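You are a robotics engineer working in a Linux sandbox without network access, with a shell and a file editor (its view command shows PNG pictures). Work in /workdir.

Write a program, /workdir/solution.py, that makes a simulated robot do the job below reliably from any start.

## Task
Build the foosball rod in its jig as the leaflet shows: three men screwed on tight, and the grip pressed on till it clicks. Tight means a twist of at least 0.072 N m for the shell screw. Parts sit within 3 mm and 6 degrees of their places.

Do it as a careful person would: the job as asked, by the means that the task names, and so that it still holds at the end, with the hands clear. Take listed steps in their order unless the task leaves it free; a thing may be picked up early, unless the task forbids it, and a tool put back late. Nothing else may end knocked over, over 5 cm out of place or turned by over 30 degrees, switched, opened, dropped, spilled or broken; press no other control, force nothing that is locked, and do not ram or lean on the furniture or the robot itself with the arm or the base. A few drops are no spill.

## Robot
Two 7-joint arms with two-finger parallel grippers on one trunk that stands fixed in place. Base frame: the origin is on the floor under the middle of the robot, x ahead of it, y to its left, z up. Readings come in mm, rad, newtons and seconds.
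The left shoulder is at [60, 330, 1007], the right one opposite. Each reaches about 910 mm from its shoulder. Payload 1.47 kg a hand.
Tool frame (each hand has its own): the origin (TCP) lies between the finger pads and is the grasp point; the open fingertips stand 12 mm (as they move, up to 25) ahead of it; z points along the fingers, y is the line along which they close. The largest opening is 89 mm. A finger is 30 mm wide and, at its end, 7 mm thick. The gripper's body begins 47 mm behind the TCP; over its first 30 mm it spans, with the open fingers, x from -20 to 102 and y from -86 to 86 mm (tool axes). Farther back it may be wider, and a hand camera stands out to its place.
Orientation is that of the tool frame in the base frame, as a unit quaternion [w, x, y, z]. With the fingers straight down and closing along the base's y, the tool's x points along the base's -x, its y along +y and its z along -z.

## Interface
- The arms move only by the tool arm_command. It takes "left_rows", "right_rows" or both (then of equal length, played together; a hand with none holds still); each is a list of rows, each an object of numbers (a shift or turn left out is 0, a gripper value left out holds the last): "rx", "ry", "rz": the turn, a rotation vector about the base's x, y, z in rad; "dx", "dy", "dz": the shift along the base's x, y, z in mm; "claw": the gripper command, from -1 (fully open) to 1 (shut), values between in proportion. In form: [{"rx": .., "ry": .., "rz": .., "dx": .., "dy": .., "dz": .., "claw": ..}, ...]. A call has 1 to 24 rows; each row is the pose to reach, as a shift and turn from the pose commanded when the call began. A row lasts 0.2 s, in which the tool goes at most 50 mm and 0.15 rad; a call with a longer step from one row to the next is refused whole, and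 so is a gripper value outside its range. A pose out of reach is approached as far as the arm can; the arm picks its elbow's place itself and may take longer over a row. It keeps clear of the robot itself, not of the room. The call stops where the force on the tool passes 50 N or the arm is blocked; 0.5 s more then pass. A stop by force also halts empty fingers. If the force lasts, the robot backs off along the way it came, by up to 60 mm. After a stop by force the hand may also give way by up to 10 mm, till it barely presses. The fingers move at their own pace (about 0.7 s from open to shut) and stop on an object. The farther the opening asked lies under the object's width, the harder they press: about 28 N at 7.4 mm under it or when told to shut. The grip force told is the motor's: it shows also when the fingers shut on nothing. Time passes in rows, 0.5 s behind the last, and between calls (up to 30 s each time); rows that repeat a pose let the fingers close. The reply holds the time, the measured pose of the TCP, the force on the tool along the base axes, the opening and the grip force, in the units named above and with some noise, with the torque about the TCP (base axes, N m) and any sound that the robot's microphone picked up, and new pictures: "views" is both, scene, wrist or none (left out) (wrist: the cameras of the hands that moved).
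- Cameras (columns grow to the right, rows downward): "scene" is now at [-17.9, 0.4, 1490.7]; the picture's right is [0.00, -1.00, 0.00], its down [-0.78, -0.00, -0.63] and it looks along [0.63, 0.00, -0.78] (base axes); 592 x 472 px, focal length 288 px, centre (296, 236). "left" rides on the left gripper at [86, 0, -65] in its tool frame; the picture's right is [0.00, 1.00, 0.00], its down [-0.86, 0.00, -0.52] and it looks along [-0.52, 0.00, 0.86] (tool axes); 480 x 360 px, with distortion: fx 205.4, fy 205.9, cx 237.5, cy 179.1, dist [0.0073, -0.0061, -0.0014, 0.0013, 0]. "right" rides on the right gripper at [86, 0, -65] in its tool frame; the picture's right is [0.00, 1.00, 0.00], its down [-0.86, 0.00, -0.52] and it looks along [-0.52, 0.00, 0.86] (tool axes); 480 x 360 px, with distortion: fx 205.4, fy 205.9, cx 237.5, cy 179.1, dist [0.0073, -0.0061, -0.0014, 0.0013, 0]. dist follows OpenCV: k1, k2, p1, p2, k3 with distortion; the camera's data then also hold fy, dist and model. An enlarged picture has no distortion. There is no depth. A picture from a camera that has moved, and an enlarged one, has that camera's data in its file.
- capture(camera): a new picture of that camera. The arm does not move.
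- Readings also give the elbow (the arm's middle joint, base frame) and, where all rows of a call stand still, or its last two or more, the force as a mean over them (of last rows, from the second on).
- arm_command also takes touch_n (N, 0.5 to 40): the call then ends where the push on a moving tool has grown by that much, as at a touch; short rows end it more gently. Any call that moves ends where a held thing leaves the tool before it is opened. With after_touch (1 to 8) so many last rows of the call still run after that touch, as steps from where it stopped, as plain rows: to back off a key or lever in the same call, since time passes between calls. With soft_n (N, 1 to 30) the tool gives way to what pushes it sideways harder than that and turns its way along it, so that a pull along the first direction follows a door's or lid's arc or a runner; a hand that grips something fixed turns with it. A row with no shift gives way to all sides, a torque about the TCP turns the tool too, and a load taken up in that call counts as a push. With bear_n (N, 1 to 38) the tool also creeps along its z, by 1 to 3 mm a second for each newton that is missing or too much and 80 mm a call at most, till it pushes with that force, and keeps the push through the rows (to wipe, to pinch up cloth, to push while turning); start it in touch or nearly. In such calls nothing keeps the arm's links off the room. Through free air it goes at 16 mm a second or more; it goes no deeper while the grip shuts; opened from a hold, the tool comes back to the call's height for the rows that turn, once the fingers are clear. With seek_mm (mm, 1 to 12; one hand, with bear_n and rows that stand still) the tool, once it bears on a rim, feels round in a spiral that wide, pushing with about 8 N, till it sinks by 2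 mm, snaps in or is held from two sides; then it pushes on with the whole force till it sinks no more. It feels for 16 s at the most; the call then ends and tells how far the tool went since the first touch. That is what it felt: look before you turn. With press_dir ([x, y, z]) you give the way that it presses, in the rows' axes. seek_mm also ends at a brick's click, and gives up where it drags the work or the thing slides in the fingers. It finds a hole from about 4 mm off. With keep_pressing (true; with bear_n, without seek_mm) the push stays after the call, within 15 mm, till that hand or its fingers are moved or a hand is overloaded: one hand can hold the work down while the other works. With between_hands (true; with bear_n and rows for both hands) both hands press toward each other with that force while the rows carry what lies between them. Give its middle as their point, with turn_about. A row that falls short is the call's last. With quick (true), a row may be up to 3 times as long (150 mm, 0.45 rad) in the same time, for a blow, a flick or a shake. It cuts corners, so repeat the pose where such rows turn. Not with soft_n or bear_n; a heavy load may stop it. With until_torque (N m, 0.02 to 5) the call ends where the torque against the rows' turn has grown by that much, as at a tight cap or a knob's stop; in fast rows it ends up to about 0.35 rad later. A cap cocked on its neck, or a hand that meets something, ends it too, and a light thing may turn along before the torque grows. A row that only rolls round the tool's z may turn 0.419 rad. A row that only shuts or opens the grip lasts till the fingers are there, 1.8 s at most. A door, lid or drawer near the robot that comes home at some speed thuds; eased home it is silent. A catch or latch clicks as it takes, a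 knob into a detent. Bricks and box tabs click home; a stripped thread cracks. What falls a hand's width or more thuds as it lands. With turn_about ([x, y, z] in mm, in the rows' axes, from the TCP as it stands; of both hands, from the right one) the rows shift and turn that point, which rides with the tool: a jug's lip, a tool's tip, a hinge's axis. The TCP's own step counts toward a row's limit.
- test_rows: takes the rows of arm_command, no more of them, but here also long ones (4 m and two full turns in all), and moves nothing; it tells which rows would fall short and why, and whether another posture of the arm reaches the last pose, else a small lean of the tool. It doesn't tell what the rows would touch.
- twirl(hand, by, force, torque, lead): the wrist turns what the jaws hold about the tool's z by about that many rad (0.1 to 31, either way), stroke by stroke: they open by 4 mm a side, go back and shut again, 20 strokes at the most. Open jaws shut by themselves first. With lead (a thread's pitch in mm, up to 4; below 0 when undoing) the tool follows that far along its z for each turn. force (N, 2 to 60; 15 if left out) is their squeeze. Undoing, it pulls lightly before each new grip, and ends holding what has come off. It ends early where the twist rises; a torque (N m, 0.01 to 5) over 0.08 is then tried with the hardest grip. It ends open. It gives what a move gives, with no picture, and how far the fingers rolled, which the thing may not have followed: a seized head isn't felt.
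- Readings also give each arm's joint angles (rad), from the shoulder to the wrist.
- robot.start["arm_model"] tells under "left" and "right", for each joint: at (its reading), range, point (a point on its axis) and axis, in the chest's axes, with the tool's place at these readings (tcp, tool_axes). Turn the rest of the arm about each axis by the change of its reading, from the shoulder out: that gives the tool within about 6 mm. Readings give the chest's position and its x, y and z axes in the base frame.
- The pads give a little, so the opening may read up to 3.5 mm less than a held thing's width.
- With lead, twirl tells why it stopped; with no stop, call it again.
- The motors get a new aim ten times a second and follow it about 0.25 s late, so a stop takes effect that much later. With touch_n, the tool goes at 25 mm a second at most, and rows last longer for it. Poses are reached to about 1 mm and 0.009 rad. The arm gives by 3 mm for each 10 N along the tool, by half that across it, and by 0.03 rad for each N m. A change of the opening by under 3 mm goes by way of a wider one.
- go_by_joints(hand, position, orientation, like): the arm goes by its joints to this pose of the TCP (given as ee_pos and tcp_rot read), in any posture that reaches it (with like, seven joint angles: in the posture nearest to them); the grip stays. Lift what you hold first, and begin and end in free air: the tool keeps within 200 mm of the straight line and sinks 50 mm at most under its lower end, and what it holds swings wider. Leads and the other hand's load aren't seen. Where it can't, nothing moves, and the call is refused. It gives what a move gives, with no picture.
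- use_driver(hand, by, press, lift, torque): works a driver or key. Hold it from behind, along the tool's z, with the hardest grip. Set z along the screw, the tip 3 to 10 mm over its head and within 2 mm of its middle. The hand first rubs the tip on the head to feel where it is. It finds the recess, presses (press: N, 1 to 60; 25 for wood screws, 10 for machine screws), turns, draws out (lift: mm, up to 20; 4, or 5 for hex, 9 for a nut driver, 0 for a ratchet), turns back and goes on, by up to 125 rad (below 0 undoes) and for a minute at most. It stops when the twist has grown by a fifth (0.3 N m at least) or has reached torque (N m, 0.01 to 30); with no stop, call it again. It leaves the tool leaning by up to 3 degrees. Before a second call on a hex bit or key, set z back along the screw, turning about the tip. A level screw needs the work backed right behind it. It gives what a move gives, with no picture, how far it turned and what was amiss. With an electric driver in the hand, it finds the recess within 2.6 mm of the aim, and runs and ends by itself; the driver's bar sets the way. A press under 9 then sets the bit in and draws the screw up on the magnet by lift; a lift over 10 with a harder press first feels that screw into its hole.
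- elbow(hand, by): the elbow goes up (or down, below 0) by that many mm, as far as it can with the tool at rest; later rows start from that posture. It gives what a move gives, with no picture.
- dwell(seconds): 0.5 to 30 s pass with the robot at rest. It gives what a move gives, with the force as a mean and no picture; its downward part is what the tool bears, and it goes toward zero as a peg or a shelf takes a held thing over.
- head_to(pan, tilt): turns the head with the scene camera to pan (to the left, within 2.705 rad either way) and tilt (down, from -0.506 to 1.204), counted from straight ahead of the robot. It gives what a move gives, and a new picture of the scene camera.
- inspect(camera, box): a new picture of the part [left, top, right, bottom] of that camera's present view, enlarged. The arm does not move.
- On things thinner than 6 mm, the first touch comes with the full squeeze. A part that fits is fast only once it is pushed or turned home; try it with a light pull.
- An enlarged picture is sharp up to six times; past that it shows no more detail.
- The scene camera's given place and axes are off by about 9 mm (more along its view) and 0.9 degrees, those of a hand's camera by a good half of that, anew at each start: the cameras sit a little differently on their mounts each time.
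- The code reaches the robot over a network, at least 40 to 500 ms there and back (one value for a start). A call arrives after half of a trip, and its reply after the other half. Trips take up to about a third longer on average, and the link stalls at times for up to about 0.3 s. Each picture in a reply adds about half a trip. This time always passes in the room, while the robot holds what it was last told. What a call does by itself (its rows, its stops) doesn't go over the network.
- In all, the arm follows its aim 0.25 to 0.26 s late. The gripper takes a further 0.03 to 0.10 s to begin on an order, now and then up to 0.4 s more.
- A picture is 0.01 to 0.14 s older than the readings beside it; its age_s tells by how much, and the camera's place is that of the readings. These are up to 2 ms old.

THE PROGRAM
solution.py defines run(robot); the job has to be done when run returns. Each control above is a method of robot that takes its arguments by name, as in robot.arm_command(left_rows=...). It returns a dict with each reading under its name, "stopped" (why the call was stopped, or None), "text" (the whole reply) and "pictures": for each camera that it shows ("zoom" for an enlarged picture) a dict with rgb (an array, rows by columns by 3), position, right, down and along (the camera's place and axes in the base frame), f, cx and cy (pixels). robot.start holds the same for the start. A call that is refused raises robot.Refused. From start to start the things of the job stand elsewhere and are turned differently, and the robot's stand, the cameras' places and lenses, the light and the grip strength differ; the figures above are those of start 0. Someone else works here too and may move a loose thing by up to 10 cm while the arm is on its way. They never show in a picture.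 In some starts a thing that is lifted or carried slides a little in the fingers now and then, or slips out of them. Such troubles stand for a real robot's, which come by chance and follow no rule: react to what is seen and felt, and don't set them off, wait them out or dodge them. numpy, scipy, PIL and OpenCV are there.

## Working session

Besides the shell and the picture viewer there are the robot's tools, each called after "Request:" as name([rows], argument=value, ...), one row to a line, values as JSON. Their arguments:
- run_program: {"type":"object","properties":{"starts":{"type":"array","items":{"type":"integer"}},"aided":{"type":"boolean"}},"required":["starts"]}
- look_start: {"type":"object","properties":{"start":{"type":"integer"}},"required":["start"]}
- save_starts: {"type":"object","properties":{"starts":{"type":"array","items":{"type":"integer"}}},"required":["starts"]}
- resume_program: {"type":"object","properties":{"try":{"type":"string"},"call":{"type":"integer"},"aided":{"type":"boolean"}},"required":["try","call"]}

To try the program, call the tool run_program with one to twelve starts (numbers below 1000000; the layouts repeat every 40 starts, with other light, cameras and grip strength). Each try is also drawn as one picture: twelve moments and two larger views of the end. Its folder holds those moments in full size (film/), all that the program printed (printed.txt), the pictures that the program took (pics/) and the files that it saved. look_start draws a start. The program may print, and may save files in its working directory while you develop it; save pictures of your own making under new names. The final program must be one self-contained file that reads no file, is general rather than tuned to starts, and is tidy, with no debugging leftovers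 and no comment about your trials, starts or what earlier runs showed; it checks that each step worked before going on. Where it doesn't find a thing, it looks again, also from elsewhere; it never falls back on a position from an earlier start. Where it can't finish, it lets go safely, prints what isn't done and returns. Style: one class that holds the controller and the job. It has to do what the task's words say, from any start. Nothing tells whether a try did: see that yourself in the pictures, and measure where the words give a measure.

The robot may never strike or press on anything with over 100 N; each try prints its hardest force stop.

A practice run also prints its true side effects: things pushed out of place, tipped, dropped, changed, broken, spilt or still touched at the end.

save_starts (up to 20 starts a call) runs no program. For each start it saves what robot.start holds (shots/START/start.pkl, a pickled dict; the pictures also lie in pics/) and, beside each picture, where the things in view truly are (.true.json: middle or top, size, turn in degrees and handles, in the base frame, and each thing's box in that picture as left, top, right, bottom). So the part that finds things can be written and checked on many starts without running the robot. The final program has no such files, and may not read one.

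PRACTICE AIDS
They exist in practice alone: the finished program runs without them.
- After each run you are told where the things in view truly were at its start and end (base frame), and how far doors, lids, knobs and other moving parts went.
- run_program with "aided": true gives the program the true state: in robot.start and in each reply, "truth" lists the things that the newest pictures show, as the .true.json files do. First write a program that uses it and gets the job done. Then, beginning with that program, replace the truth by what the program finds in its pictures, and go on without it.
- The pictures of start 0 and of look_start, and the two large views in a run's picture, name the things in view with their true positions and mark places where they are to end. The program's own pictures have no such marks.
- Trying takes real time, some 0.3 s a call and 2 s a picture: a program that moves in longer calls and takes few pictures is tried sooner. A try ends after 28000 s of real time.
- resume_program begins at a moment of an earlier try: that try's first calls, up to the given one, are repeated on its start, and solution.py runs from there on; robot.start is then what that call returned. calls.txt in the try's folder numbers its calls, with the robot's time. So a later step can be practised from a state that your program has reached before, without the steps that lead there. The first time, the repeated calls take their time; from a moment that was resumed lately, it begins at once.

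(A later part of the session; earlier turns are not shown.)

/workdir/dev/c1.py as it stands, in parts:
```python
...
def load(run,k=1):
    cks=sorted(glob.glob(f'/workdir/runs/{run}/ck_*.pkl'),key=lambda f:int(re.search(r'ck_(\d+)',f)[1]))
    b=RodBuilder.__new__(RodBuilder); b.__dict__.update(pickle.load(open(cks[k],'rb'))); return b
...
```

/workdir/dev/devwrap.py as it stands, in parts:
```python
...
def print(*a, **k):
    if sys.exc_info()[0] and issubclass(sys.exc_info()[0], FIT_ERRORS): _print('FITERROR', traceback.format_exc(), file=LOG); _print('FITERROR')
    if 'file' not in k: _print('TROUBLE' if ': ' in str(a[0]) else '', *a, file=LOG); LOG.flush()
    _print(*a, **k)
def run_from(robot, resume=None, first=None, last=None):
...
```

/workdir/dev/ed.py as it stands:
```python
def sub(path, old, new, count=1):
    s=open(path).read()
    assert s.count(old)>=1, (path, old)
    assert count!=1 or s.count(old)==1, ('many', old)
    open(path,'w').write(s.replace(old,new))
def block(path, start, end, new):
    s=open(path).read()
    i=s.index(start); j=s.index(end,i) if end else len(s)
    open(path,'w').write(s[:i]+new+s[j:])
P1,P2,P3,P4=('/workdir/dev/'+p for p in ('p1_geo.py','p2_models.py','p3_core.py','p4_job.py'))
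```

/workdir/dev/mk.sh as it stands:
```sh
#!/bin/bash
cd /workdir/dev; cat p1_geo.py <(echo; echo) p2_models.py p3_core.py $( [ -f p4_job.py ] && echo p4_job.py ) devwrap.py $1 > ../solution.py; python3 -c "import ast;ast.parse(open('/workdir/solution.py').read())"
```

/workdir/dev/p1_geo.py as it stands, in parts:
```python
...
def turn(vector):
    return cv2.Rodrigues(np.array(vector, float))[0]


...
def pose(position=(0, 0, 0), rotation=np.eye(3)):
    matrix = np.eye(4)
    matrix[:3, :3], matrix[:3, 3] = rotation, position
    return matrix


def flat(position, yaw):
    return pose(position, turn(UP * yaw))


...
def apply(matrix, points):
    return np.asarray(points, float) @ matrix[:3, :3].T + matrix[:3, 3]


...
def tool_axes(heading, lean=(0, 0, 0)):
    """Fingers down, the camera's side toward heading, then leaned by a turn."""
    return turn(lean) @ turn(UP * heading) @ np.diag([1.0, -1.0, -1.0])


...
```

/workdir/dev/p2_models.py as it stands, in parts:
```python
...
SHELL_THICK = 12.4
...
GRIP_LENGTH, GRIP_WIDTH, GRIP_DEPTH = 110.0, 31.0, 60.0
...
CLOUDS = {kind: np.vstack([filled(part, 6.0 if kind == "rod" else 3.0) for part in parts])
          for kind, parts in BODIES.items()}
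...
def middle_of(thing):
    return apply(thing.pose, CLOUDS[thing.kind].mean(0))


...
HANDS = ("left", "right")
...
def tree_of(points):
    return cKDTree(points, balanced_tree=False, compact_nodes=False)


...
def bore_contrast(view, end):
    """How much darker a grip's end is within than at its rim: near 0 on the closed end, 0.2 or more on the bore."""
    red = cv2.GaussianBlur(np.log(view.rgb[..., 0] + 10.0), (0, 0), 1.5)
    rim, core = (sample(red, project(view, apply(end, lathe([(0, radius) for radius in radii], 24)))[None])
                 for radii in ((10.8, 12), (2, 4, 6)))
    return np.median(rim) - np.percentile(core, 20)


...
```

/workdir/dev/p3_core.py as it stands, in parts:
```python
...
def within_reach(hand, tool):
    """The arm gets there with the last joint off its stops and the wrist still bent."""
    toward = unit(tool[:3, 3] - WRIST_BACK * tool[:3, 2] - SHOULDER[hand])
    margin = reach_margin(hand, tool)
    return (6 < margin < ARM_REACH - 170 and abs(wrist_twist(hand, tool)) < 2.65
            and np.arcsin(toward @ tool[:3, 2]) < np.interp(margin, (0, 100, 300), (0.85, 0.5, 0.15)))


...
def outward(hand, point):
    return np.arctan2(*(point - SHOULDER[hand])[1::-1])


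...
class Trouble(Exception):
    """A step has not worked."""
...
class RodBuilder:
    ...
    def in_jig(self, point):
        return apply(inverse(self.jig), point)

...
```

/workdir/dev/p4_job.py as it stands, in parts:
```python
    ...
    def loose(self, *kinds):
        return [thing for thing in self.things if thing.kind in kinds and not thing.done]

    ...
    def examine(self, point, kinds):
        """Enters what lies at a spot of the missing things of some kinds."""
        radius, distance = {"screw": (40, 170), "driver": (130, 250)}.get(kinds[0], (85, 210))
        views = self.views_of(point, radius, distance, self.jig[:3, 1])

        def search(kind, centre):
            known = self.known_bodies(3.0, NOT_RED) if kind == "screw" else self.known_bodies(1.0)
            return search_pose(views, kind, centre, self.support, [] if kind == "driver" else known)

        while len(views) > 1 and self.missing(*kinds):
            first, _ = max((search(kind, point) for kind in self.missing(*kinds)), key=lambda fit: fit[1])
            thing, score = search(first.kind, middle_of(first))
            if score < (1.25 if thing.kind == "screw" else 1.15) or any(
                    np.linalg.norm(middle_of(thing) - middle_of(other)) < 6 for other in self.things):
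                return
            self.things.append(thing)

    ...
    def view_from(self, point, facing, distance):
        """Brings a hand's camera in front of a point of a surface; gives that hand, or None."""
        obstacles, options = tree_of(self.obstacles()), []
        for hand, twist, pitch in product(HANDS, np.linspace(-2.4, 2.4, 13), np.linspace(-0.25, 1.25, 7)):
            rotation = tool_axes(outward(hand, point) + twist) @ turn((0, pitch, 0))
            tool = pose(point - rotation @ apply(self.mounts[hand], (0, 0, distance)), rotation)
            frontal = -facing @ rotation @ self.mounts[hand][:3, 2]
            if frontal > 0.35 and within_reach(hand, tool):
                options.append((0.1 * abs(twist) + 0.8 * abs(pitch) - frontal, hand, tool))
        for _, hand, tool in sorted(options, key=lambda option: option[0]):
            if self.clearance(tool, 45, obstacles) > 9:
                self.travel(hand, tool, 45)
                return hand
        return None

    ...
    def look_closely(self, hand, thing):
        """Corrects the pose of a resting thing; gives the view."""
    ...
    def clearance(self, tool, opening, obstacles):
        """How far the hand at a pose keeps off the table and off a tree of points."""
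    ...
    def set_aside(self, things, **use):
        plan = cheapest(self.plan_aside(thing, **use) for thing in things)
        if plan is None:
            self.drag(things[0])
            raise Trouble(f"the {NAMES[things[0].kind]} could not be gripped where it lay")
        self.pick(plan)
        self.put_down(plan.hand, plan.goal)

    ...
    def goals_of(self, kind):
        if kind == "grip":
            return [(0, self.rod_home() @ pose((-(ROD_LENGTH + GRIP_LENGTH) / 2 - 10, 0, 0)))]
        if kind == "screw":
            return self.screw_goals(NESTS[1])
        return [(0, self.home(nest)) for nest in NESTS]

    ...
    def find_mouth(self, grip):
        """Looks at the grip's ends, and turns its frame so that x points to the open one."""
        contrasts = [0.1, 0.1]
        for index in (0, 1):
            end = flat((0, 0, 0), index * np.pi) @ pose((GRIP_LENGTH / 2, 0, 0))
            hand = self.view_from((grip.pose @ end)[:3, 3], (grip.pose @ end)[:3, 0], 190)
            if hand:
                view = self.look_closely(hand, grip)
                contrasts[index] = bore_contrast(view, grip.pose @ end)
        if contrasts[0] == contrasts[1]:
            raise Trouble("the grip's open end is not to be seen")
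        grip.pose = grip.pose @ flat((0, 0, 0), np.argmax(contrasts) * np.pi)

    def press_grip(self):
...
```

```bash
cd /workdir; awk '/== tightening the middle screw \(real/{f=1} f' runs/053_start161/log.txt | cut -c1-260 | head -28; ls runs/053_start161/pics | sed -n 1,400p | awk -F_ '$1>=358 && $1<=385' | tr '\n' ' '; cat dev/p3_core.py | sed -n 150,443p
```

```text
CHECKPOINT 358 == tightening the middle screw (real 531 s)
PICK driver right 1.1 at [-149. -191.   -2.] to [-144. -153.   -5.]
   #359 t679   rx2 [674.7, -129.2, 875.0] F[-0.5, -0.2, -0.7] T[0.02, 0.0, 0.03] w0.0 g19.6  
   #360 t682 go_by_joints {'hand': 'right', 'position': [541.1722801645917, -342.95181886519896, 878.4683240204542], 'orientation': [0.0754251740042558, -0.6510703304019856, 0.7524354142462155, 0.06526419680654352], 'like': [-0.12892876350803545, 0.25897423943
   #361 t683   rx4 [541.8, -344.6, 819.6] F[0.2, -0.3, -0.2] T[0.0, -0.02, -0.01] w45.5 g0.1  
   #362 t0 inspect {'camera': 'right', 'box': [120.0, 100.0, 349.0, 272.0]}   
FIT driver 0.86 moved [-2.89 -1.06  0.24] [ 0  4 11] in jig [-142.9 -156.2   -4.6]
   #363 t684   rx2 [542.2, -345.1, 787.7] F[-0.2, 0.5, -1.7] T[-0.02, 0.03, -0.01] w45.5 g0.1  
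   #364 t685   rx2 [542.1, -345.1, 788.0] F[0.0, 0.3, -0.3] T[-0.03, 0.02, -0.02] w45.5 g0.0  
   #365 t686  {'touch_n': 4} rx4 [542.2, -345.2, 772.5] F[-0.2, 0.0, 0.8] T[0.01, -0.01, -0.01] w45.5 g0.2  
   #366 t687   rx2 [543.0, -346.2, 771.3] F[0.9, -0.3, 0.9] T[-0.02, 0.0, -0.02] w45.5 g0.0  
   #367 t688   rx2 [542.0, -344.9, 770.4] F[-1.0, -0.4, -0.9] T[-0.01, -0.02, -0.02] w45.5 g0.1  
   #368 t689   rx2 [543.1, -346.2, 770.3] F[-0.4, 0.5, -0.5] T[0.02, 0.01, 0.02] w45.5 g0.0  
   #369 t691   rx1 [543.0, -346.2, 771.6] F[-0.1, 0.7, 2.5] T[0.01, 0.01, -0.01] w33.6 g23.8  
   #370 t692   rx3 [542.7, -346.5, 795.6] F[0.2, 0.1, 0.1] T[-0.05, 0.04, -0.02] w33.6 g24.0  
   #371 t693   rx2 [543.8, -346.2, 836.4] F[-0.8, 0.8, -0.3] T[-0.05, -0.04, 0.0] w33.6 g23.9  
   #372 t695   rx17 [606.5, -251.0, 887.2] F[-0.4, 0.3, -0.2] T[-0.09, -0.01, 0.01] w0.0 g17.9 q[-0.18, 0.25, 0.29, 2.04, 0.12, 0.68, 0.86] STOP:stopped in row 9 (right hand): the held thing left the tool; the commanded pose is now the measured one heard: thud
TROUBLE tightening the middle screw: the screwdriver slipped out of the right hand
   #373 t698 go_by_joints {'hand': 'right', 'position': [300.0, -560.0, 1060.0], 'orientation': [0.0, 0.7071067811865475, -0.7071067811865475, 0.0], 'like': [-0.7641247773733871, 0.19263909813241434, 0.0, 2.2145547025536376, 0.0, 0.7343988529037411, 0.80667154
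   #374 t0 inspect {'camera': 'scene', 'box': [132.0, 163.0, 279.0, 280.0]}   
   #375 t0 inspect {'camera': 'scene', 'box': [265.0, 163.0, 412.0, 280.0]}   
   #376 t0 inspect {'camera': 'scene', 'box': [398.0, 163.0, 545.0, 280.0]}   
   #377 t703 go_by_joints {'hand': 'right', 'position': [660.5442682871719, -40.385059901810926, 906.9191900434523], 'orientation': [0.0, 0.8247987102857817, 0.5654264651667016, 0.0], 'like': [0.4493503754417121, 0.9816061485489038, 0.0, 0.9102816167564247, 0.
   #378 t705   rx2 [660.4, -39.4, 907.1] F[-0.1, -0.2, 0.7] T[0.01, -0.01, -0.01] w45.7 g0.0  
   #379 t0 inspect {'camera': 'right', 'box': [37.0, 0.0, 394.0, 268.0]}   
   #380 t708   rx8 [685.8, -63.3, 905.8] F[-0.5, -0.5, -0.5] T[0.01, -0.03, 0.02] w45.7 g0.1 q[0.4, 0.84, 0.01, 0.98, -0.01, 1.32, 0.01]  
   #381 t0 inspect {'camera': 'right', 'box': [80.0, 0.0, 438.0, 268.0]}   
   #382 t710 go_by_joints {'hand': 'right', 'position': [662.0953136351184, -121.20248848027293, 906.9191900434523], 'orientation': [0.0, 0.8258717743300646, -0.563857971802218, 0.0], 'like': [0.33380764488254216, 0.8620745189411942, 0.0, 1.1225840633731026, 0
class Slipped(Trouble):
    """A thing has left the fingers."""


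class OutOfReach(Trouble):
    """An arm has fallen short of a pose."""


class RodBuilder:
    """The controller and the job."""

    def __init__(self, robot):
        self.robot = robot
        self.readings = dict(robot.start)
        self.cameras = dict(robot.start["pictures"])
        self.mounts = {}
        for hand in HANDS:
            view = make_view(self.cameras[hand])
            self.mounts[hand] = inverse(self.tool(hand)) @ pose(view.position, view.axes)
        self.mount_error = {camera: np.zeros(6) for camera in CAMERAS}
        self.sightings = []
        self.jig = None
        self.things = []
        self.surveyed = False
        self.last_seen = []
        self.leaflet = []
        self.clutter = np.zeros((0, 3))
        self.held = {hand: None for hand in HANDS}
        self.failed_grasps = []
        self.gripped_anew = False
        self.holes_tried = set()
        self.driver_home = None
        self.heard = ""

    # ---------------------------------------------------------------- readings

    def call(self, control, **arguments):
        reply = getattr(self.robot, control)(**arguments)
        self.readings.update(reply)
        self.heard += reply.get("heard", "")
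        return reply

    def tool(self, hand):
        w, x, y, z = self.readings[hand + "_tcp_rot"]
        return pose(self.readings[hand + "_ee_pos"], Rotation.from_quat([x, y, z, w]).as_matrix())

    def opening(self, hand):
        return self.readings[hand + "_gripper_width"]

    def force(self, hand):
        return np.array(self.readings[hand + "_contact_force"])

    def in_jig(self, point):
        return apply(inverse(self.jig), point)

    # ------------------------------------------------------------------ motion

    def path(self, hand, goal):
        """The poses on the way to a goal, by share of the way, and the turn that it takes."""
        start = self.tool(hand)
        (heading, lean), (end_heading, end_lean) = heading_and_lean(start), heading_and_lean(goal)
        twist = SIDE[hand] * self.readings[hand + "_joint angles"][6]
        twist += wrap(wrist_twist(hand, start) - twist)
        change = wrap(end_heading - heading)
        if abs(change) > 0.5:
            change = wrist_twist(hand, goal) - twist + bearing(hand, goal) - bearing(hand, start)

        def at(share):
            return pose(start[:3, 3] + share * (goal[:3, 3] - start[:3, 3]),
                        tool_axes(heading + share * change, lean + share * (end_lean - lean)))

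        return at, np.hypot(change, 1.3 * np.linalg.norm(end_lean - lean))

    def move(self, goals, step=40.0, hold=0, opening=None, **options):
        """Moves the hands together in straight lines; gives why they stopped early, or None."""
        paths = {hand: self.path(hand, goal) for hand, goal in goals.items()}
        count = max(max(angle / 0.13, np.linalg.norm(at(1)[:3, 3] - at(0)[:3, 3]) / step)
                    for at, angle in paths.values())
        shares = np.r_[np.linspace(0, 1, int(count) + 2), np.ones(hold)]
        for first in range(0, len(shares) - 1, 22):
            rows = {hand + "_rows": [make_row(at(shares[first]), at(share), opening)
                                     for share in shares[first + 1:first + 23]]
                    for hand, (at, _) in paths.items()}
            stopped = self.call("arm_command", **rows, **options)["stopped"]
            if stopped:
                return stopped
        return None

    def go(self, goals, **options):
        """A move through free air, which has to arrive."""
        for _ in range(3):
            stopped = self.move(goals, **options)
            self.check_load()
            if stopped and "force" in stopped:
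                raise Trouble("a hand met something on its way")
            if all(gap(self.tool(hand), goal) < 5 for hand, goal in goals.items()):
                return
        raise OutOfReach("a pose is out of reach")

    def swing_to(self, hand, goal, wrist_bend=None):
        """Goes by the joints, which also brings the elbow back up."""
        margins, margin = (0, 160, 330, 450), reach_margin(hand, goal)
        shoulder, elbow = (np.interp(margin, margins, angles)
                           for angles in ((1.1, 0.43, -0.06, -0.5), (0.7, 1.89, 2.56, 2.9)))
        like = [-SIDE[hand] * bearing(hand, goal), shoulder, 0, elbow, 0,
                wrist_bend or np.pi - shoulder - elbow, SIDE[hand] * wrist_twist(hand, goal)]
        x, y, z, w = Rotation.from_matrix(goal[:3, :3]).as_quat().tolist()
        try:
            self.call("go_by_joints", hand=hand, position=goal[:3, 3].tolist(), orientation=[w, x, y, z],
                      like=[float(angle) for angle in like])
        except self.robot.Refused:
            pass
        self.check_load()
        if gap(self.tool(hand), goal) > 10:
            self.go({hand: goal})

    def follow(self, hand, poses, **options):
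        """Passes through poses that lie no more than a row apart."""
        start = self.tool(hand)
        return self.call("arm_command", **{hand + "_rows": [make_row(start, at) for at in poses]}, **options)["stopped"]

    def above(self, hand, tool, level):
        """The pose lifted until all that the hand carries is over a level."""
        return raised(hand, tool, max(level - self.lowest(hand, tool), 0.0))

    def rise(self, hand, level):
        goal = self.above(hand, self.tool(hand), level)
        if gap(goal, self.tool(hand)) > 3:
            self.go({hand: goal}, step=30)

    def dip(self, hand, goal):
        """How much lower the hand's load hangs on the way to a goal than at both ends."""
        at, _ = self.path(hand, goal)
        hangs = np.array([at(share)[2, 3] - self.lowest(hand, at(share)) for share in np.linspace(0, 1, 9)])
        return np.max(hangs - np.linspace(hangs[0], hangs[-1], 9))

    def travel(self, hand, goal, opening=None, alone=True):
        """Up, across over whatever stands in between, and down to the goal."""
        other = HANDS[hand == "left"]
        if alone:
            self.park(other)
        level = self.top_between(self.tool(hand)[:3, 3], goal[:3, 3]) + 12
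        if self.held[hand] or gap(self.tool(hand), goal) < 110:
            try:
                self.rise(hand, level + self.dip(hand, goal))
                self.go({hand: self.above(hand, goal, level + self.dip(hand, goal))}, opening=opening, hold=1)
                if gap(self.tool(hand), goal) > 3:
                    self.go({hand: goal}, step=15, hold=1)
                return
            except OutOfReach:
                pass
        self.rise(hand, level + SWING_SAG)
        self.swing_to(hand, self.above(hand, goal, level + SWING_SAG))
        self.go({hand: goal}, step=25, opening=opening, hold=1)

    def park(self, *hands):
        for hand in hands:
            goal = pose(PARKING[hand], tool_axes(SIDE[hand] * np.pi / 2))
            if gap(self.tool(hand), goal) > 20:
                self.rise(hand, self.top_between(self.tool(hand)[:3, 3], PARKING[hand]) + 12 + SWING_SAG)
                self.swing_to(hand, goal)

    def lowest(self, hand, tool):
        points = hand_corners(30.0)
        if self.held[hand]:
            points = np.vstack([points, apply(self.held[hand].in_hand, CLOUDS[self.held[hand].kind])])
        return apply(tool, points)[:, 2].min()

    def top_between(self, start, end):
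        if self.jig is None:
            return -np.inf
        points = self.obstacles()
        way = (end - start)[:2]
        share = np.clip((points[:, :2] - start[:2]) @ way / max(way @ way, 1e-9), 0, 1)
        near = np.linalg.norm(points[:, :2] - start[:2] - np.outer(share, way), axis=1) < 110
        near &= points[:, 2] < self.jig[2, 3] + 60
        return points[near, 2].max(initial=self.jig[2, 3] + 15)

    def obstacles(self, but=None):
        held = [but, *self.held.values()]
        return np.vstack([apply(self.jig, FIXTURE_CLOUD), self.clutter] + [
            apply(thing.pose, CLOUDS[thing.kind]) for thing in self.things
            if not any(thing is other for other in held)])

    def check_load(self):
        for hand, thing in self.held.items():
            if thing and self.opening(hand) < thing.gripped_width - 3.5:
                thing.pose, self.held[hand] = self.held_pose(hand), None
                raise Slipped(f"the {NAMES[thing.kind]} slipped out of the {hand} hand")

    # ----------------------------------------------------------------- looking

    def aim(self, camera):
        """The camera's view as it stands now, without taking a picture."""
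        picture = dict(self.cameras[camera])
        if camera in HANDS:
            place = self.tool(camera) @ self.mounts[camera]
            picture.update(zip(("right", "down", "along", "position"), place[:3].T))
        return make_view(picture, self.mount_error[camera])

    def enlarge(self, camera, middle, zoom):
        size = np.array(self.cameras[camera]["rgb"].shape[1::-1])
        half = size / 2 / np.clip(zoom, 1, 6)
        middle = np.clip(middle, half, size - half)
        box = np.clip(np.round([*(middle - half), *(middle + half)]), 0, [*size, *size])
        picture = self.call("inspect", camera=camera, box=box.tolist())["pictures"]["zoom"]
        view = make_view(picture, self.mount_error[camera])
        if camera in HANDS:
            view.hidden = [apply(self.tool(camera), box_corners(box + FINGER_MARGIN))
                           for box in finger_boxes(self.opening(camera))]
        return view

    def look(self, camera, points):
        """An enlarged picture that holds these points."""
        view = self.aim(camera)
        size = np.array(view.rgb.shape[1::-1])
        pixels = np.clip(project(view, points), 0, size)
        low, high = pixels.min(0), pixels.max(0)
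        return self.enlarge(camera, (low + high) / 2, (size / np.maximum(high - low, 1)).min())

    # ------------------------------------------------------------- calibration

    def sight_label(self, camera, index, window):
        frame = self.jig @ pose(LABELS[index])
        half = np.array(LABEL_SIZE) / 2 + window
        if not in_picture(self.aim(camera), project(self.aim(camera), frame[:3, 3]), 20):
            return False
        view = self.look(camera, apply(frame, corners(*np.c_[-half, half], [0])))
        pixel = find_label(view, frame, window, 0.4 if camera == "scene" else 0.15)
        if pixel is not None:
            self.sightings.append((camera, {**view.picture, "rgb": None}, index, pixel))
            self.adjust()
        return pixel is not None

    def adjust(self):
        """Fits the jig's pose and the cameras' mounting errors to all sightings of its labels."""
        spread = np.array([5.0, 5.0, 5.0, 0.008, 0.008, 0.008])

        def misses(values):
            jig, errors = flat(values[:3], values[3]), dict(zip(CAMERAS, values[4:].reshape(3, 6)))
            result = [errors[camera] / spread / (1.5 if camera == "scene" else 1) for camera in CAMERAS]
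            result.append([(values[2] - USUAL_HEIGHT) / 15, values[3]])
            for camera, picture, index, pixel in self.sightings:
                view, label = make_view(picture, errors[camera]), apply(jig, LABELS[index])
                miss = (project(view, label) - pixel) / 0.6
                result.append(miss / (1 + (miss / 4) ** 2) ** 0.25)
            return np.concatenate(result)

        first = np.r_[self.jig[:3, 3], yaw_of(self.jig), np.ravel([self.mount_error[c] for c in CAMERAS])]
        values = least_squares(misses, first, x_scale=np.r_[3, 3, 3, 0.006, np.tile(spread, 3)]).x
        self.jig = flat(values[:3], values[3])
        self.mount_error = dict(zip(CAMERAS, values[4:].reshape(3, 6)))

    def turn_head(self, pan, tilt):
        self.cameras["scene"] = self.call("head_to", pan=pan, tilt=tilt)["pictures"]["scene"]

    def locate_jig(self):
        for pan, tilt in ((0.0, 0.85), (0.4, 0.85), (-0.4, 0.85), (0.0, 0.6)):
            self.turn_head(pan, tilt)
            self.jig, self.sightings = find_jig(self.aim("scene"), USUAL_HEIGHT), []
            if self.jig is not None and sum(self.sight_label("scene", i, 45) for i in (1, 0, 2)) >= 2:
                return
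        self.jig = None
        raise Trouble("the jig is not to be seen")

    def calibrate(self, hand):
        """Looks at two of the jig's labels from all round, to learn how the hand's camera sits."""
        pair = (1, 1 + int(SIDE[hand]))
        middle = apply(self.jig, LABELS[list(pair)].mean(0))
        heading, count = outward(hand, middle), 0
        for twist, lean, distance in ((2.3, 0, 240), (0.8, 0.35, 170), (-0.8, -0.35, 260), (-2.3, 0, 170),
                                      (-1.5, 0.3, 220), (0, 0, 170), (1.5, -0.3, 220)):
            rotation = tool_axes(heading - SIDE[hand] * twist, turn(UP * heading)[:, 0] * lean)
            tool = pose(middle - rotation @ apply(self.mounts[hand], (0, 0, distance)), rotation)
            if within_reach(hand, tool):
                self.travel(hand, tool)
                self.call("dwell", seconds=0.5)
                for label in pair:
                    count += self.sight_label(hand, label, np.interp(count, (0, 2, 5), (40, 32, 8)))
            if count >= 8:
                return
        raise Trouble(f"the {hand} camera does not find the jig's labels")

    def table_views(self):
        """The whole table in enlarged pictures of the scene camera."""
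        view = self.aim("scene")
        pixels = project(view, apply(self.jig, corners(*TABLE, [-PLATE_THICK])))
        size = np.array(view.rgb.shape[1::-1])
        low, high = np.clip(pixels.min(0) - 4, 0, size), np.clip(pixels.max(0) + 4, 0, size)
        zoom = min(size[1] / (high[1] - low[1]), 4.5)
        width = size[0] / zoom
        count = int(np.ceil((high[0] - low[0] - 12) / (width - 12)))
        return [self.enlarge("scene", (column, (low[1] + high[1]) / 2), zoom)
                for column in np.linspace(low[0] + width / 2, high[0] - width / 2, count)]
```

View /workdir/runs/053_start161/film.png

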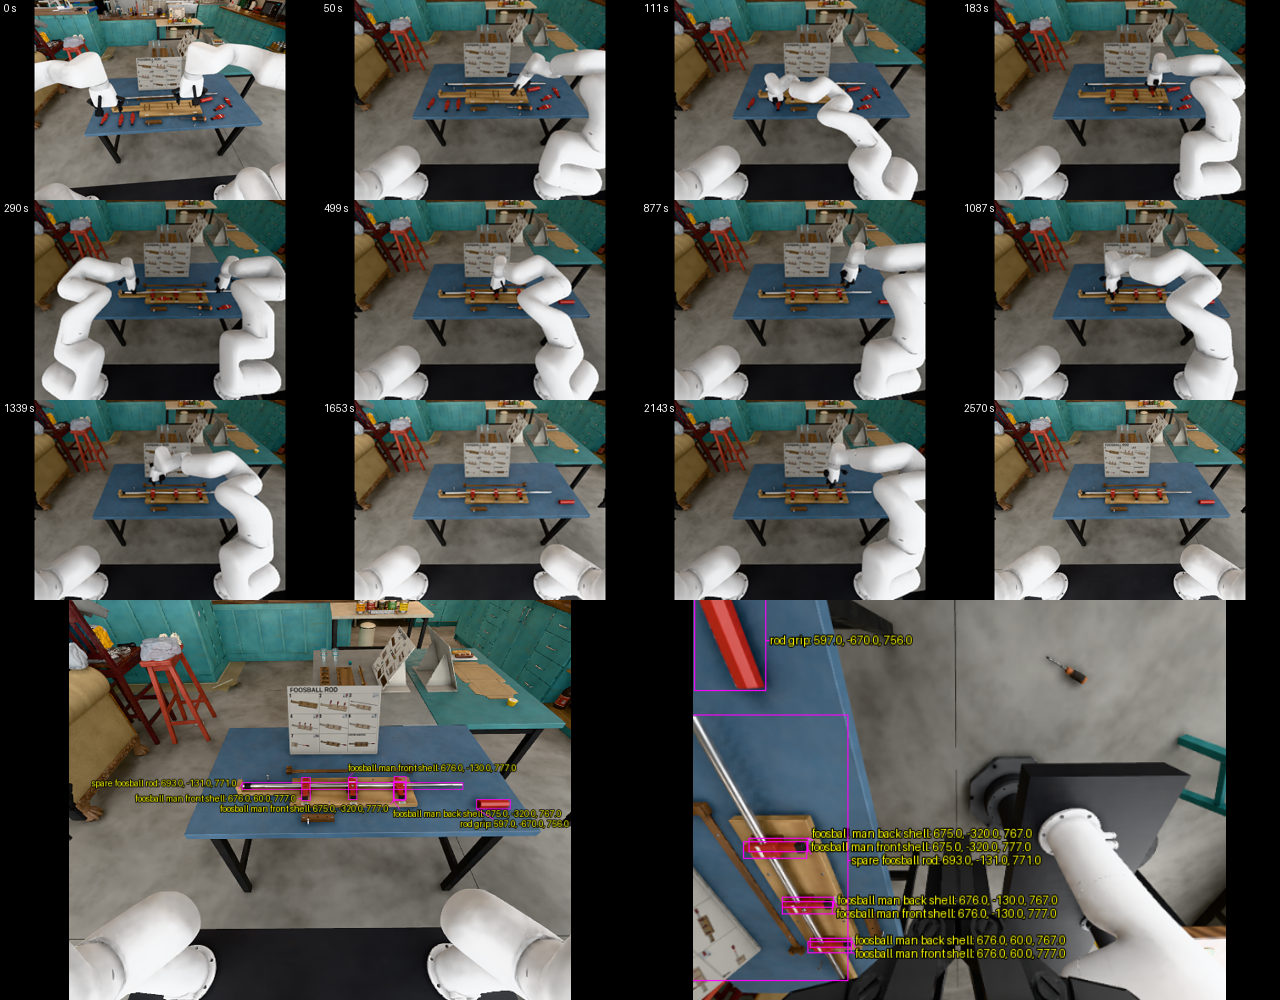

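```bash
cd /workdir; cat dev/c1.py; for f in runs/0[3-5]*/log.txt; do grep -B1 "screwdriver slipped" $f | grep "^   #" | sed -E 's/F\[.*(STOP|$)//' | cut -c1-110 | while read l; do echo "$(echo $f | cut -d/ -f2) $l | $(tail -1 $f | cut -c1-30)"; done; done; sed -n 1,148p dev/p3_core.py | grep -n "def \|^[A-Z_]* =" | cut -c1-150
```

```text
import pickle,glob,re,sys
src=''.join(open(f'/workdir/dev/{p}.py').read() for p in ('p1_geo','p2_models','p3_core','p4_job'))
exec(src)
np.set_printoptions(suppress=True,precision=2,linewidth=200)
def load(run,k=1):
    cks=sorted(glob.glob(f'/workdir/runs/{run}/ck_*.pkl'),key=lambda f:int(re.search(r'ck_(\d+)',f)[1]))
    b=RodBuilder.__new__(RodBuilder); b.__dict__.update(pickle.load(open(cks[k],'rb'))); return b
if __name__=='__main__':
  for s in (0,1,3,5,6,7,8,9):
    b=load(f'031_start{s}')
    print('start',s,b.jig[:3,3],round(yaw_of(b.jig)*1000,1))
    for cam in HANDS:
        r=[(project(make_view(p,b.mount_error[c]),apply(b.jig,LABELS[i]))-px)/pixels_per_mm(make_view(p),apply(b.jig,LABELS[i])) for c,p,i,px in b.sightings if c==cam]
        print('  ',cam,b.mount_error[cam]*[1,1,1,1e3,1e3,1e3],'n',len(r),'res mm',np.linalg.norm(r,axis=1))
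035_start13 #336 t651   lx3 [377.9, -209.0, 794.8] |  The rod is built.
035_start20 #451 t924   lx1 [438.2, -162.9, 819.4] | TROUBLE Not done: inserting th
041_start54 #406 t716   rx1 [554.3, -11.0, 815.6] | TROUBLE Not done: tightening t
041_start55 #389 t778   rx1 [551.1, -130.5, 1016.6] | TROUBLE Not done: tightening t
041_start55 #533 t1230   rx1 [553.9, -113.6, 818.0] | TROUBLE Not done: tightening t
041_start55 #664 t1559   rx1 [625.0, -193.2, 990.1] | TROUBLE Not done: tightening t
041_start56 #345 t631   rx1 [454.2, -138.5, 1018.4] | TROUBLE Not done: tightening t
041_start57 #449 t960   lx1 [460.6, 87.6, 1018.3] | TROUBLE Not done: tightening t
041_start57 #879 t1966   lx1 [444.0, 241.3, 1015.8] | TROUBLE Not done: tightening t
042_start54 #823 t1470   lx1 [695.3, 206.7, 960.2] | TROUBLE Not done: starting the
042_start55 #400 t848   rx1 [692.4, -73.3, 956.5] |  The rod is built.
042_start55 #563 t1300   rx1 [553.0, -113.8, 817.9] |  The rod is built.
042_start55 #699 t1632   rx1 [694.1, -268.4, 957.4] |  The rod is built.
042_start56 #401 t725   rx1 [416.6, -294.2, 834.6] |  The rod is built.
042_start56 #425 t753   rx3 [421.1, -294.5, 796.3] |  The rod is built.
042_start56 #565 t1107   rx1 [453.1, -173.9, 818.1] |  The rod is built.
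042_start56 #941 t1840   rx1 [593.3, -268.2, 958.2] |  The rod is built.
042_start56 #999 t1924   rx16 [416.3, -293.0, 833.2] |  The rod is built.
042_start57 #386 t818   lx1 [591.5, 9.1, 955.4] | TROUBLE Not done: tightening t
043_start59 #575 t1136   lx3 [516.8, -152.1, 797.2] |  The rod is built.
047_start91 #406 t829   lx2 [528.7, -120.0, 834.6] |  The rod is built.
047_start92 #451 t982   lx2 [426.8, -226.0, 841.6] |  The rod is built.
048_start100 #443 t1008   lx13 [437.0, -160.5, 835.1] |  The rod is built.
048_start101 #518 t1153   rx3 [510.2, -274.3, 795.5] |  The rod is built.
049_start120 #652 t1558   rx10 [625.4, -249.5, 963.4] |  The rod is built.
049_start122 #528 t1106   lx17 [502.6, -161.4, 836.0] |  The rod is built.
049_start123 #520 t1117   lx14 [386.1, -110.9, 833.1] |  The rod is built.
049_start123 #546 t1158   lx13 [479.2, 94.9, 897.1] |  The rod is built.
050_start133 #490 t1153   lx2 [377.0, -209.0, 832.7] |  The rod is built.
050_start137 #629 t1578   rx5 [452.4, -91.3, 794.1] |  The rod is built.
053_start148 #396 t882   lx11 [507.4, -19.3, 933.0] |  The rod is built.
053_start149 #483 t1104   lx13 [596.3, 129.7, 912.9] |  The rod is built.
053_start161 #372 t695   rx17 [606.5, -251.0, 887.2] | TROUBLE Not done: tightening t
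053_start162 #585 t1104   lx3 [506.0, -161.6, 797.1] |  The rod is built.
1:def reach_margin(hand, tool, wrist_flipped=False):
8:def raised(hand, tool, lift):
15:def bearing(hand, tool):
21:def wrist_twist(hand, tool):
25:def within_reach(hand, tool):
33:def strain(hand, tool):
37:def grasp_options(thing, square):
99:def held_as(thing, tool):
113:def way_out(tool):
118:def driving_pose(in_hand, tip, azimuth):
125:def outward(hand, point):
129:def azimuth_of(tool):
133:def driving_span(hand, head):
139:def cheapest(plans):
143:FIT_ERRORS = (ValueError, IndexError, cv2.error)  # what a fit raises on a picture that shows too little
```

```bash
cd /workdir/dev; cat > g1.py <<'E'
from c1 import *
b=load('053_start147',-2)
print([(t.kind,t.done) for t in b.things])
g=b.loose('grip')[0]; print(g.pose, g.stray, g.sure)
def opts(point,facing,distance):
    obstacles, options = tree_of(b.obstacles()), []
    for hand, twist, pitch in product(HANDS, np.linspace(-2.4, 2.4, 13), np.linspace(-0.25, 1.25, 7)):
        rotation = tool_axes(outward(hand, point) + twist) @ turn((0, pitch, 0))
        tool = pose(point - rotation @ apply(b.mounts[hand], (0, 0, distance)), rotation)
        frontal = -facing @ rotation @ b.mounts[hand][:3, 2]
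        if frontal > 0.2 and within_reach(hand, tool):
            options.append((round(frontal,2), hand, round(twist,1), round(pitch,2), round(b.clearance(tool,45,obstacles),1)))
    return sorted(options)[::-1][:8]
for name,P in (('before',g.pose),('after',b.jig@flat((175.3,-247.7,-1.5),np.arctan2(-.99,.11)))):
  for index in (0,1):
    end = P@flat((0, 0, 0), index * np.pi) @ pose((GRIP_LENGTH / 2, 0, 0))
    for d in (190,240,290): print(name,index,end[:3,0],d,opts(end[:3,3],end[:3,0],d))
E
python3 g1.py; grep -n "def search_pose" -A62 p2_models.py; grep -n "def bore_contrast" -A22 p2_models.py; sed -n 1,36p p3_core.py
```

```text
[('rod', True), ('back', True), ('back', True), ('back', True), ('driver', False), ('grip', False), ('front', True), ('front', True), ('front', True), ('screw', True), ('screw', True), ('screw', True)]
[[  -0.11   -0.99    0.    886.32]
 [   0.99   -0.11    0.   -336.29]
 [  -0.      0.      1.    755.5 ]
 [   0.      0.      0.      1.  ]] False True
before 0 [-0.11  0.99 -0.  ] 190 [(np.float64(0.49), 'right', np.float64(-0.8), np.float64(1.25), 12.0), (np.float64(0.33), 'right', np.float64(-0.8), np.float64(1.0), np.float64(62.2))]
before 0 [-0.11  0.99 -0.  ] 240 [(np.float64(0.49), 'right', np.float64(-0.8), np.float64(1.25), np.float64(76.4)), (np.float64(0.33), 'right', np.float64(-0.8), np.float64(1.0), 99.0)]
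before 0 [-0.11  0.99 -0.  ] 290 [(np.float64(0.49), 'right', np.float64(-0.8), np.float64(1.25), 99.0), (np.float64(0.33), 'right', np.float64(-0.8), np.float64(1.0), 99.0)]
before 1 [ 0.11 -0.99  0.  ] 190 [(np.float64(0.38), 'right', np.float64(0.8), np.float64(1.25), 26.0), (np.float64(0.26), 'right', np.float64(0.8), np.float64(1.0), np.float64(62.2))]
before 1 [ 0.11 -0.99  0.  ] 240 [(np.float64(0.38), 'right', np.float64(0.8), np.float64(1.25), np.float64(76.5)), (np.float64(0.26), 'right', np.float64(0.8), np.float64(1.0), 99.0)]
before 1 [ 0.11 -0.99  0.  ] 290 [(np.float64(0.38), 'right', np.float64(0.8), np.float64(1.25), 99.0), (np.float64(0.26), 'right', np.float64(0.8), np.float64(1.0), 99.0)]
after 0 [ 0.11 -0.99  0.  ] 190 [(np.float64(0.38), 'right', np.float64(0.8), np.float64(1.25), 9.6), (np.float64(0.26), 'right', np.float64(0.8), np.float64(1.0), np.float64(63.2))]
after 0 [ 0.11 -0.99  0.  ] 240 [(np.float64(0.38), 'right', np.float64(0.8), np.float64(1.25), np.float64(77.4)), (np.float64(0.26), 'right', np.float64(0.8), np.float64(1.0), 99.0)]
after 0 [ 0.11 -0.99  0.  ] 290 [(np.float64(0.38), 'right', np.float64(0.8), np.float64(1.25), 99.0), (np.float64(0.26), 'right', np.float64(0.8), np.float64(1.0), 99.0)]
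after 1 [-0.11  0.99  0.  ] 190 [(np.float64(0.48), 'right', np.float64(-0.8), np.float64(1.25), 4.4), (np.float64(0.33), 'right', np.float64(-0.8), np.float64(1.0), np.float64(63.2))]
after 1 [-0.11  0.99  0.  ] 240 [(np.float64(0.48), 'right', np.float64(-0.8), np.float64(1.25), np.float64(77.4)), (np.float64(0.33), 'right', np.float64(-0.8), np.float64(1.0), 99.0)]
after 1 [-0.11  0.99  0.  ] 290 [(np.float64(0.5), 'right', np.float64(2.4), np.float64(-0.25), 99.0), (np.float64(0.48), 'right', np.float64(-0.8), np.float64(1.25), 99.0), (np.float64(0.33), 'right', np.float64(-0.8), np.float64(1.0), 99.0)]
533:def search_pose(views, kind, centre, support, known):
534-    """The thing of a kind, lying anyhow near a point, that fits several views best; and how well, up to 2."""
535-    layers, step, pitches, rolls = SEARCH[kind]
536-    cloud, span = np.vstack([points for _, points in layers]), 16
537-    middle = cloud.mean(0)
538-    rim = int(np.linalg.norm(cloud - middle, axis=1).max() / step) + 1
539-    axis = np.arange(-rim - span, rim + span + 1) * step
540-    grid = centre + np.stack(np.meshgrid(axis, axis, axis, indexing="ij"), -1)
541-    images, fits = {stuff: [] for stuff, _ in layers}, []
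542-    for stuff, view in product(images, views):
543-        scale = pixels_per_mm(view, centre)
544-        image = cv2.GaussianBlur(stuff(view.rgb, scale), (0, 0), 0.4 * step * scale)
545-        image[silhouette(view, view.hidden + known) > 0] = 0.3
546-        image[[0, -1]] = image[:, [0, -1]] = 0.3
547-        images[stuff].append(image)
548-
549-    def shown(stuff, places):
550-        seen = np.mean([sample(image, project(view, places)) for view, image in zip(views, images[stuff])], 0)
551-        return seen * (places[..., 2] > support(places) - 2)
552-
553-    def fit(guess, freedom, bonus=0.0):
554-        reaches = np.array([3, 2, 1, 0.5, 0.25]) * step + 0.3
555-        thing = make_thing(kind, *fit_outline(views, MODELS[kind], guess, freedom, reaches), stray=True)
556-        thing.pose = rolled_up(thing)
557-        match = np.mean([shown(stuff, apply(thing.pose, points[None])).mean() for stuff, points in layers])
558-        fits.append((thing, thing.share + match + bonus - 0.1 * is_overturned(thing)))
559-
560-    volumes = {stuff: sliding_window_view(shown(stuff, grid.reshape(len(axis), -1, 3)).reshape(grid.shape[:3]),
561-                                          (2 * span + 1,) * 3) for stuff in images}
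562-    for roll in rolls:
563-        guesses = []
564-        for yaw, pitch in product(np.arange(36) * np.pi / 18, pitches):
565-            rotation, score = turn(UP * yaw) @ turn((0, pitch, 0)) @ turn((roll, 0, 0)), 1.0
566-            for stuff, points in layers:
567-                cells = np.round((points - middle) @ rotation.T / step).astype(int) + rim
568-                score = score * sum(volumes[stuff][tuple(cell)] for cell in cells)
569-            best = np.unravel_index(np.argmax(score), score.shape)
570-            guesses.append((score[best], pose(grid[tuple(np.add(best, rim))] - rotation @ middle, rotation)))
571-        for _ in range(4 if len(rolls) > 1 else 8):
572-            guess = max(guesses, key=lambda guess: guess[0])[1]
573-            guesses = [other for other in guesses if other[1][:3, 0] @ guess[:3, 0] < 0.96]
574-            fit(guess, [2 * step] * 3 + [0.4, 0.25, 0.2])
575-    for found, _ in list(fits) if kind in ("screw", "driver") else []:
576-        level = come_to_rest(found, support(middle_of(found)))
577-        fit(level, level_freedom(found, 3.0), 0.15 if kind == "screw" else 0.08)
578-    return max(fits, key=lambda fit: fit[1])
579-
580-
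581-def find_clutter(views, table, known):
582-    """Points of whatever else lies on the table."""
583-    height = 32.0
584-    grid = plan_grid(table @ pose((*np.mean(TABLE, 1), height / 2)), np.ptp(TABLE, axis=1) / 2 - 12, 3.0)
585-    hidden = [grown(body, 5) for body in known]
586-    points = grid[off_table([Record(**{**vars(view), "hidden": hidden}) for view in views], grid, 4)]
587-    return np.vstack([points + UP * z for z in (-height / 4, height / 8, height / 2)])
398:def bore_contrast(view, end):
399-    """How much darker a grip's end is within than at its rim: near 0 on the closed end, 0.2 or more on the bore."""
400-    red = cv2.GaussianBlur(np.log(view.rgb[..., 0] + 10.0), (0, 0), 1.5)
401-    rim, core = (sample(red, project(view, apply(end, lathe([(0, radius) for radius in radii], 24)))[None])
402-                 for radii in ((10.8, 12), (2, 4, 6)))
403-    return np.median(rim) - np.percentile(core, 20)
404-
405-
406-def bodies_of(kind, place):
407-    return [apply(place, body) for body in BODIES[kind]]
408-
409-
410-def find_screws(views, frame, half, support, known):
411-    """The screws that stand round a frame's origin, the likeliest first; known are the bodies of other things."""
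412-    found = []
413-    for view in views:
414-        scale = middle_scale(view, frame[2, 3])
415-        white = cv2.GaussianBlur(whiteness(view.rgb), (0, 0), 0.5 * scale)
416-        wide, narrow = disc(7 * scale), disc(2 * scale)
417-        relief = cv2.morphologyEx(cv2.morphologyEx(white, cv2.MORPH_CLOSE, narrow), cv2.MORPH_TOPHAT, wide)
418-        bright = (relief > np.maximum(22, 0.5 * cv2.dilate(relief, narrow))).astype(np.uint8)
419-        bright[silhouette(view, view.hidden + known) > 0] = 0
420-        _, labels, stats, middles = cv2.connectedComponentsWithStats(bright)
def reach_margin(hand, tool, wrist_flipped=False):
    """How much farther the arm could stretch at this pose of the tool."""
    toward = tool[:3, 3] - WRIST_BACK * tool[:3, 2] - SHOULDER[hand]
    aside = unit(toward - (toward @ tool[:3, 2]) * tool[:3, 2])
    return ARM_REACH - np.linalg.norm(toward + WRIST_ASIDE * (aside if wrist_flipped else -aside))


def raised(hand, tool, lift):
    """The pose lifted, and drawn in where the arm would be too short for that."""
    higher = shifted(tool, UP * lift)
    short = min(reach_margin(hand, tool), 25) - reach_margin(hand, higher)
    return shifted(higher, 1.5 * max(short, 0) * unit((SHOULDER[hand] - tool[:3, 3]) * (1, 1, 0)))


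def bearing(hand, tool):
    """The direction from the shoulder to the wrist."""
    x, y, _ = tool[:3, 3] - WRIST_BACK * tool[:3, 2] - SHOULDER[hand]
    return np.arctan2(y, x)


def wrist_twist(hand, tool):
    return wrap(heading_and_lean(tool)[0] - bearing(hand, tool))


def within_reach(hand, tool):
    """The arm gets there with the last joint off its stops and the wrist still bent."""
    toward = unit(tool[:3, 3] - WRIST_BACK * tool[:3, 2] - SHOULDER[hand])
    margin = reach_margin(hand, tool)
    return (6 < margin < ARM_REACH - 170 and abs(wrist_twist(hand, tool)) < 2.65
            and np.arcsin(toward @ tool[:3, 2]) < np.interp(margin, (0, 100, 300), (0.85, 0.5, 0.15)))


def strain(hand, tool):
    return 0.15 * abs(wrist_twist(hand, tool)) + max(25 - reach_margin(hand, tool), 0) / 25
```

```bash
cd /workdir/dev; mkdir -p bak/s6; cp p?_*.py bak/s6/; cat > e28.py <<'E'
from ed import *
sub(P4, '''            hand = self.view_from((grip.pose @ end)[:3, 3], (grip.pose @ end)[:3, 0], 190)
            if hand:
                view = self.look_closely(hand, grip)
                contrasts[index] = bore_contrast(view, grip.pose @ end)
        if contrasts[0] == contrasts[1]:
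            raise Trouble("the grip's open end is not to be seen")
''', '''            hand = self.view_from((grip.pose @ end)[:3, 3], (grip.pose @ end)[:3, 0], 190)
            if hand:
                view = self.look_closely(hand, grip)
                contrasts[index] = bore_contrast(view, grip.pose @ end)
        if contrasts[0] == contrasts[1]:
            self.set_aside([grip], goals=self.goals_of("grip"))
            raise Trouble("the grip's open end was not to be seen where it lay")
''')
sub(P4, '''        """Brings a hand's camera in front of a point of a surface; gives that hand, or None."""
        obstacles, options = tree_of(self.obstacles()), []
        for hand, twist, pitch in product(HANDS, np.linspace(-2.4, 2.4, 13), np.linspace(-0.25, 1.25, 7)):
            rotation = tool_axes(outward(hand, point) + twist) @ turn((0, pitch, 0))
            tool = pose(point - rotation @ apply(self.mounts[hand], (0, 0, distance)), rotation)
            frontal = -facing @ rotation @ self.mounts[hand][:3, 2]
            if frontal > 0.35 and within_reach(hand, tool):
                options.append((0.1 * abs(twist) + 0.8 * abs(pitch) - frontal, hand, tool))
''', '''        """Brings a hand's camera in front of a point, farther off if there is no room; gives that hand, or None."""
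        obstacles, options = tree_of(self.obstacles()), []
        twists, pitches = np.linspace(-2.4, 2.4, 13), np.linspace(-0.25, 1.25, 7)
        for hand, twist, pitch, farther in product(HANDS, twists, pitches, (0, 35, 70)):
            rotation = tool_axes(outward(hand, point) + twist) @ turn((0, pitch, 0))
            tool = pose(point - rotation @ apply(self.mounts[hand], (0, 0, distance + farther)), rotation)
            frontal = -facing @ rotation @ self.mounts[hand][:3, 2]
            if frontal > 0.35 and within_reach(hand, tool):
                options.append((0.1 * abs(twist) + 0.8 * abs(pitch) - frontal + farther / 20, hand, tool))
''')
sub(P4, '''            if score < (1.25 if thing.kind == "screw" else 1.15) or any(
                    np.linalg.norm(middle_of(thing) - middle_of(other)) < 6 for other in self.things):
''', '''            in_the_air = self.in_jig(apply(thing.pose, CLOUDS[thing.kind]))[:, 2].min() > 2 * SHELL_THICK + 7
            if score < (1.25 if thing.kind == "screw" else 1.15) or in_the_air or any(
                    np.linalg.norm(middle_of(thing) - middle_of(other)) < 6 for other in self.things):
''')
E
python3 e28.py; grep -n "^SHELL_THICK\|^PLATE_THICK\|^TABLE\|^GRIP_" p*.py; cat x22.py; ls ../runs/053_start147/ck_* | tr '\n' ' '; grep -h "^SEARCH" ../runs/0{47,48,49,50,52}*/log.txt | awk '{s=$0; sub(/.*score /,"",s); split(s,a," "); if (a[1]>1.15){ f=$0; sub(/.*found \[/,"",f); sub(/\].*/,"",f); split(f,c," "); if (c[3]>22) print $2,a[1],f}}'
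```

```text
p2_models.py:6:PLATE_THICK = 18.0
p2_models.py:12:SHELL_THICK = 12.4
p2_models.py:21:GRIP_LENGTH, GRIP_WIDTH, GRIP_DEPTH = 110.0, 31.0, 60.0
p2_models.py:25:TABLE = ((-213.0, 330.0), (-625.0, 625.0))
def run(robot):
    b = make_builder(robot, ('050_start134', 153))
    b.robot.n = 192
    shell = min(b.loose('front'), key=lambda t: abs(b.in_jig(middle_of(t))[1] + 489))
    shell.pose = b.jig @ flat((-58, -78, 0), np.pi / 2)
    b.loose('rod')[0].sure = False
    steps = list(b.steps()); names = [n for n, _ in steps]
    steps = steps[names.index('the rod'):names.index('the right front shell') + 1]
    b.steps = lambda: steps
    b.run()
../runs/053_start147/ck_0.pkl ../runs/053_start147/ck_176.pkl ../runs/053_start147/ck_222.pkl ../runs/053_start147/ck_271.pkl ../runs/053_start147/ck_304.pkl ../runs/053_start147/ck_326.pkl ../runs/053_start147/ck_372.pkl ../runs/053_start147/ck_431.pkl ../runs/053_start147/ck_478.pkl ../runs/053_start147/ck_546.pkl ../runs/053_start147/ck_58.pkl ../runs/053_start147/ck_611.pkl ../runs/053_start147/ck_676.pkl ../runs/053_start147/ck_721.pkl ../runs/053_start147/ck_798.pkl ../runs/053_start147/ck_82.pkl 
```

```bash
cd /workdir/dev; cat > x23.py <<'E'
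def run(robot):
    run_from(robot, ('053_start147', 721), first='the grip')
E
./mk.sh x23.py
```

```text
(no output)
```

Request:
resume_program(try="053_start147", call=721)

```text
start 147: the program ran to its end; ended at 1726 s after 101 calls; force stops 0; side effects: none; picture: runs/054_start147/film.png
truly, at the start (base frame, mm): foosball man back shell middle [572.0, 211.0, 749.0], turned -88.0 degrees; foosball man front shell middle [711.0, -407.0, 746.0], turned -74.0 degrees; foosball man back shell middle [587.0, 269.0, 749.0], turned -86.0 degrees; foosball man front shell middle [564.0, -436.0, 746.0], turned -51.0 degrees; foosball man back shell middle [629.0, 395.0, 749.0], turned 177.0 degrees; foosball man front shell middle [722.0, -585.0, 746.0], turned -1.0 degrees; spare foosball rod middle [814.0, -80.0, 760.0], turned 180.0 degrees; shell screw middle [496.0, 148.0, 753.0], turned 106.0 degrees; shell screw middle [512.0, 62.0, 753.0], turned -93.0 degrees; shell screw middle [563.0, 99.0, 753.0], turned 80.0 degrees; rod grip middle [885.0, -336.0, 756.0], turned -14.0 degrees; cross screwdriver middle [534.0, -208.0, 755.0], turned 81.0 degrees
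truly, at the end (base frame, mm): foosball man back shell middle [675.0, -81.0, 767.0], turned -90.0 degrees; foosball man front shell middle [675.0, -81.0, 777.0], turned -90.0 degrees; foosball man back shell middle [675.0, 110.0, 767.0], turned -90.0 degrees; foosball man front shell middle [675.0, -270.0, 777.0], turned -90.0 degrees; foosball man back shell middle [675.0, -270.0, 767.0], turned -90.0 degrees; foosball man front shell middle [675.0, 111.0, 777.0], turned -90.0 degrees; spare foosball rod middle [693.0, -80.0, 771.0], turned -180.0 degrees; shell screw middle [674.0, -81.0, 775.0], turned 63.0 degrees; shell screw middle [674.0, 110.0, 775.0], turned 16.0 degrees; shell screw middle [673.0, -270.0, 775.0], turned -163.0 degrees; rod grip middle [693.0, -525.0, 771.0], turned -180.0 degrees
the grip: the grip could not be gripped where it lay
the grip: the grip is not where it was
The rod is built.
```

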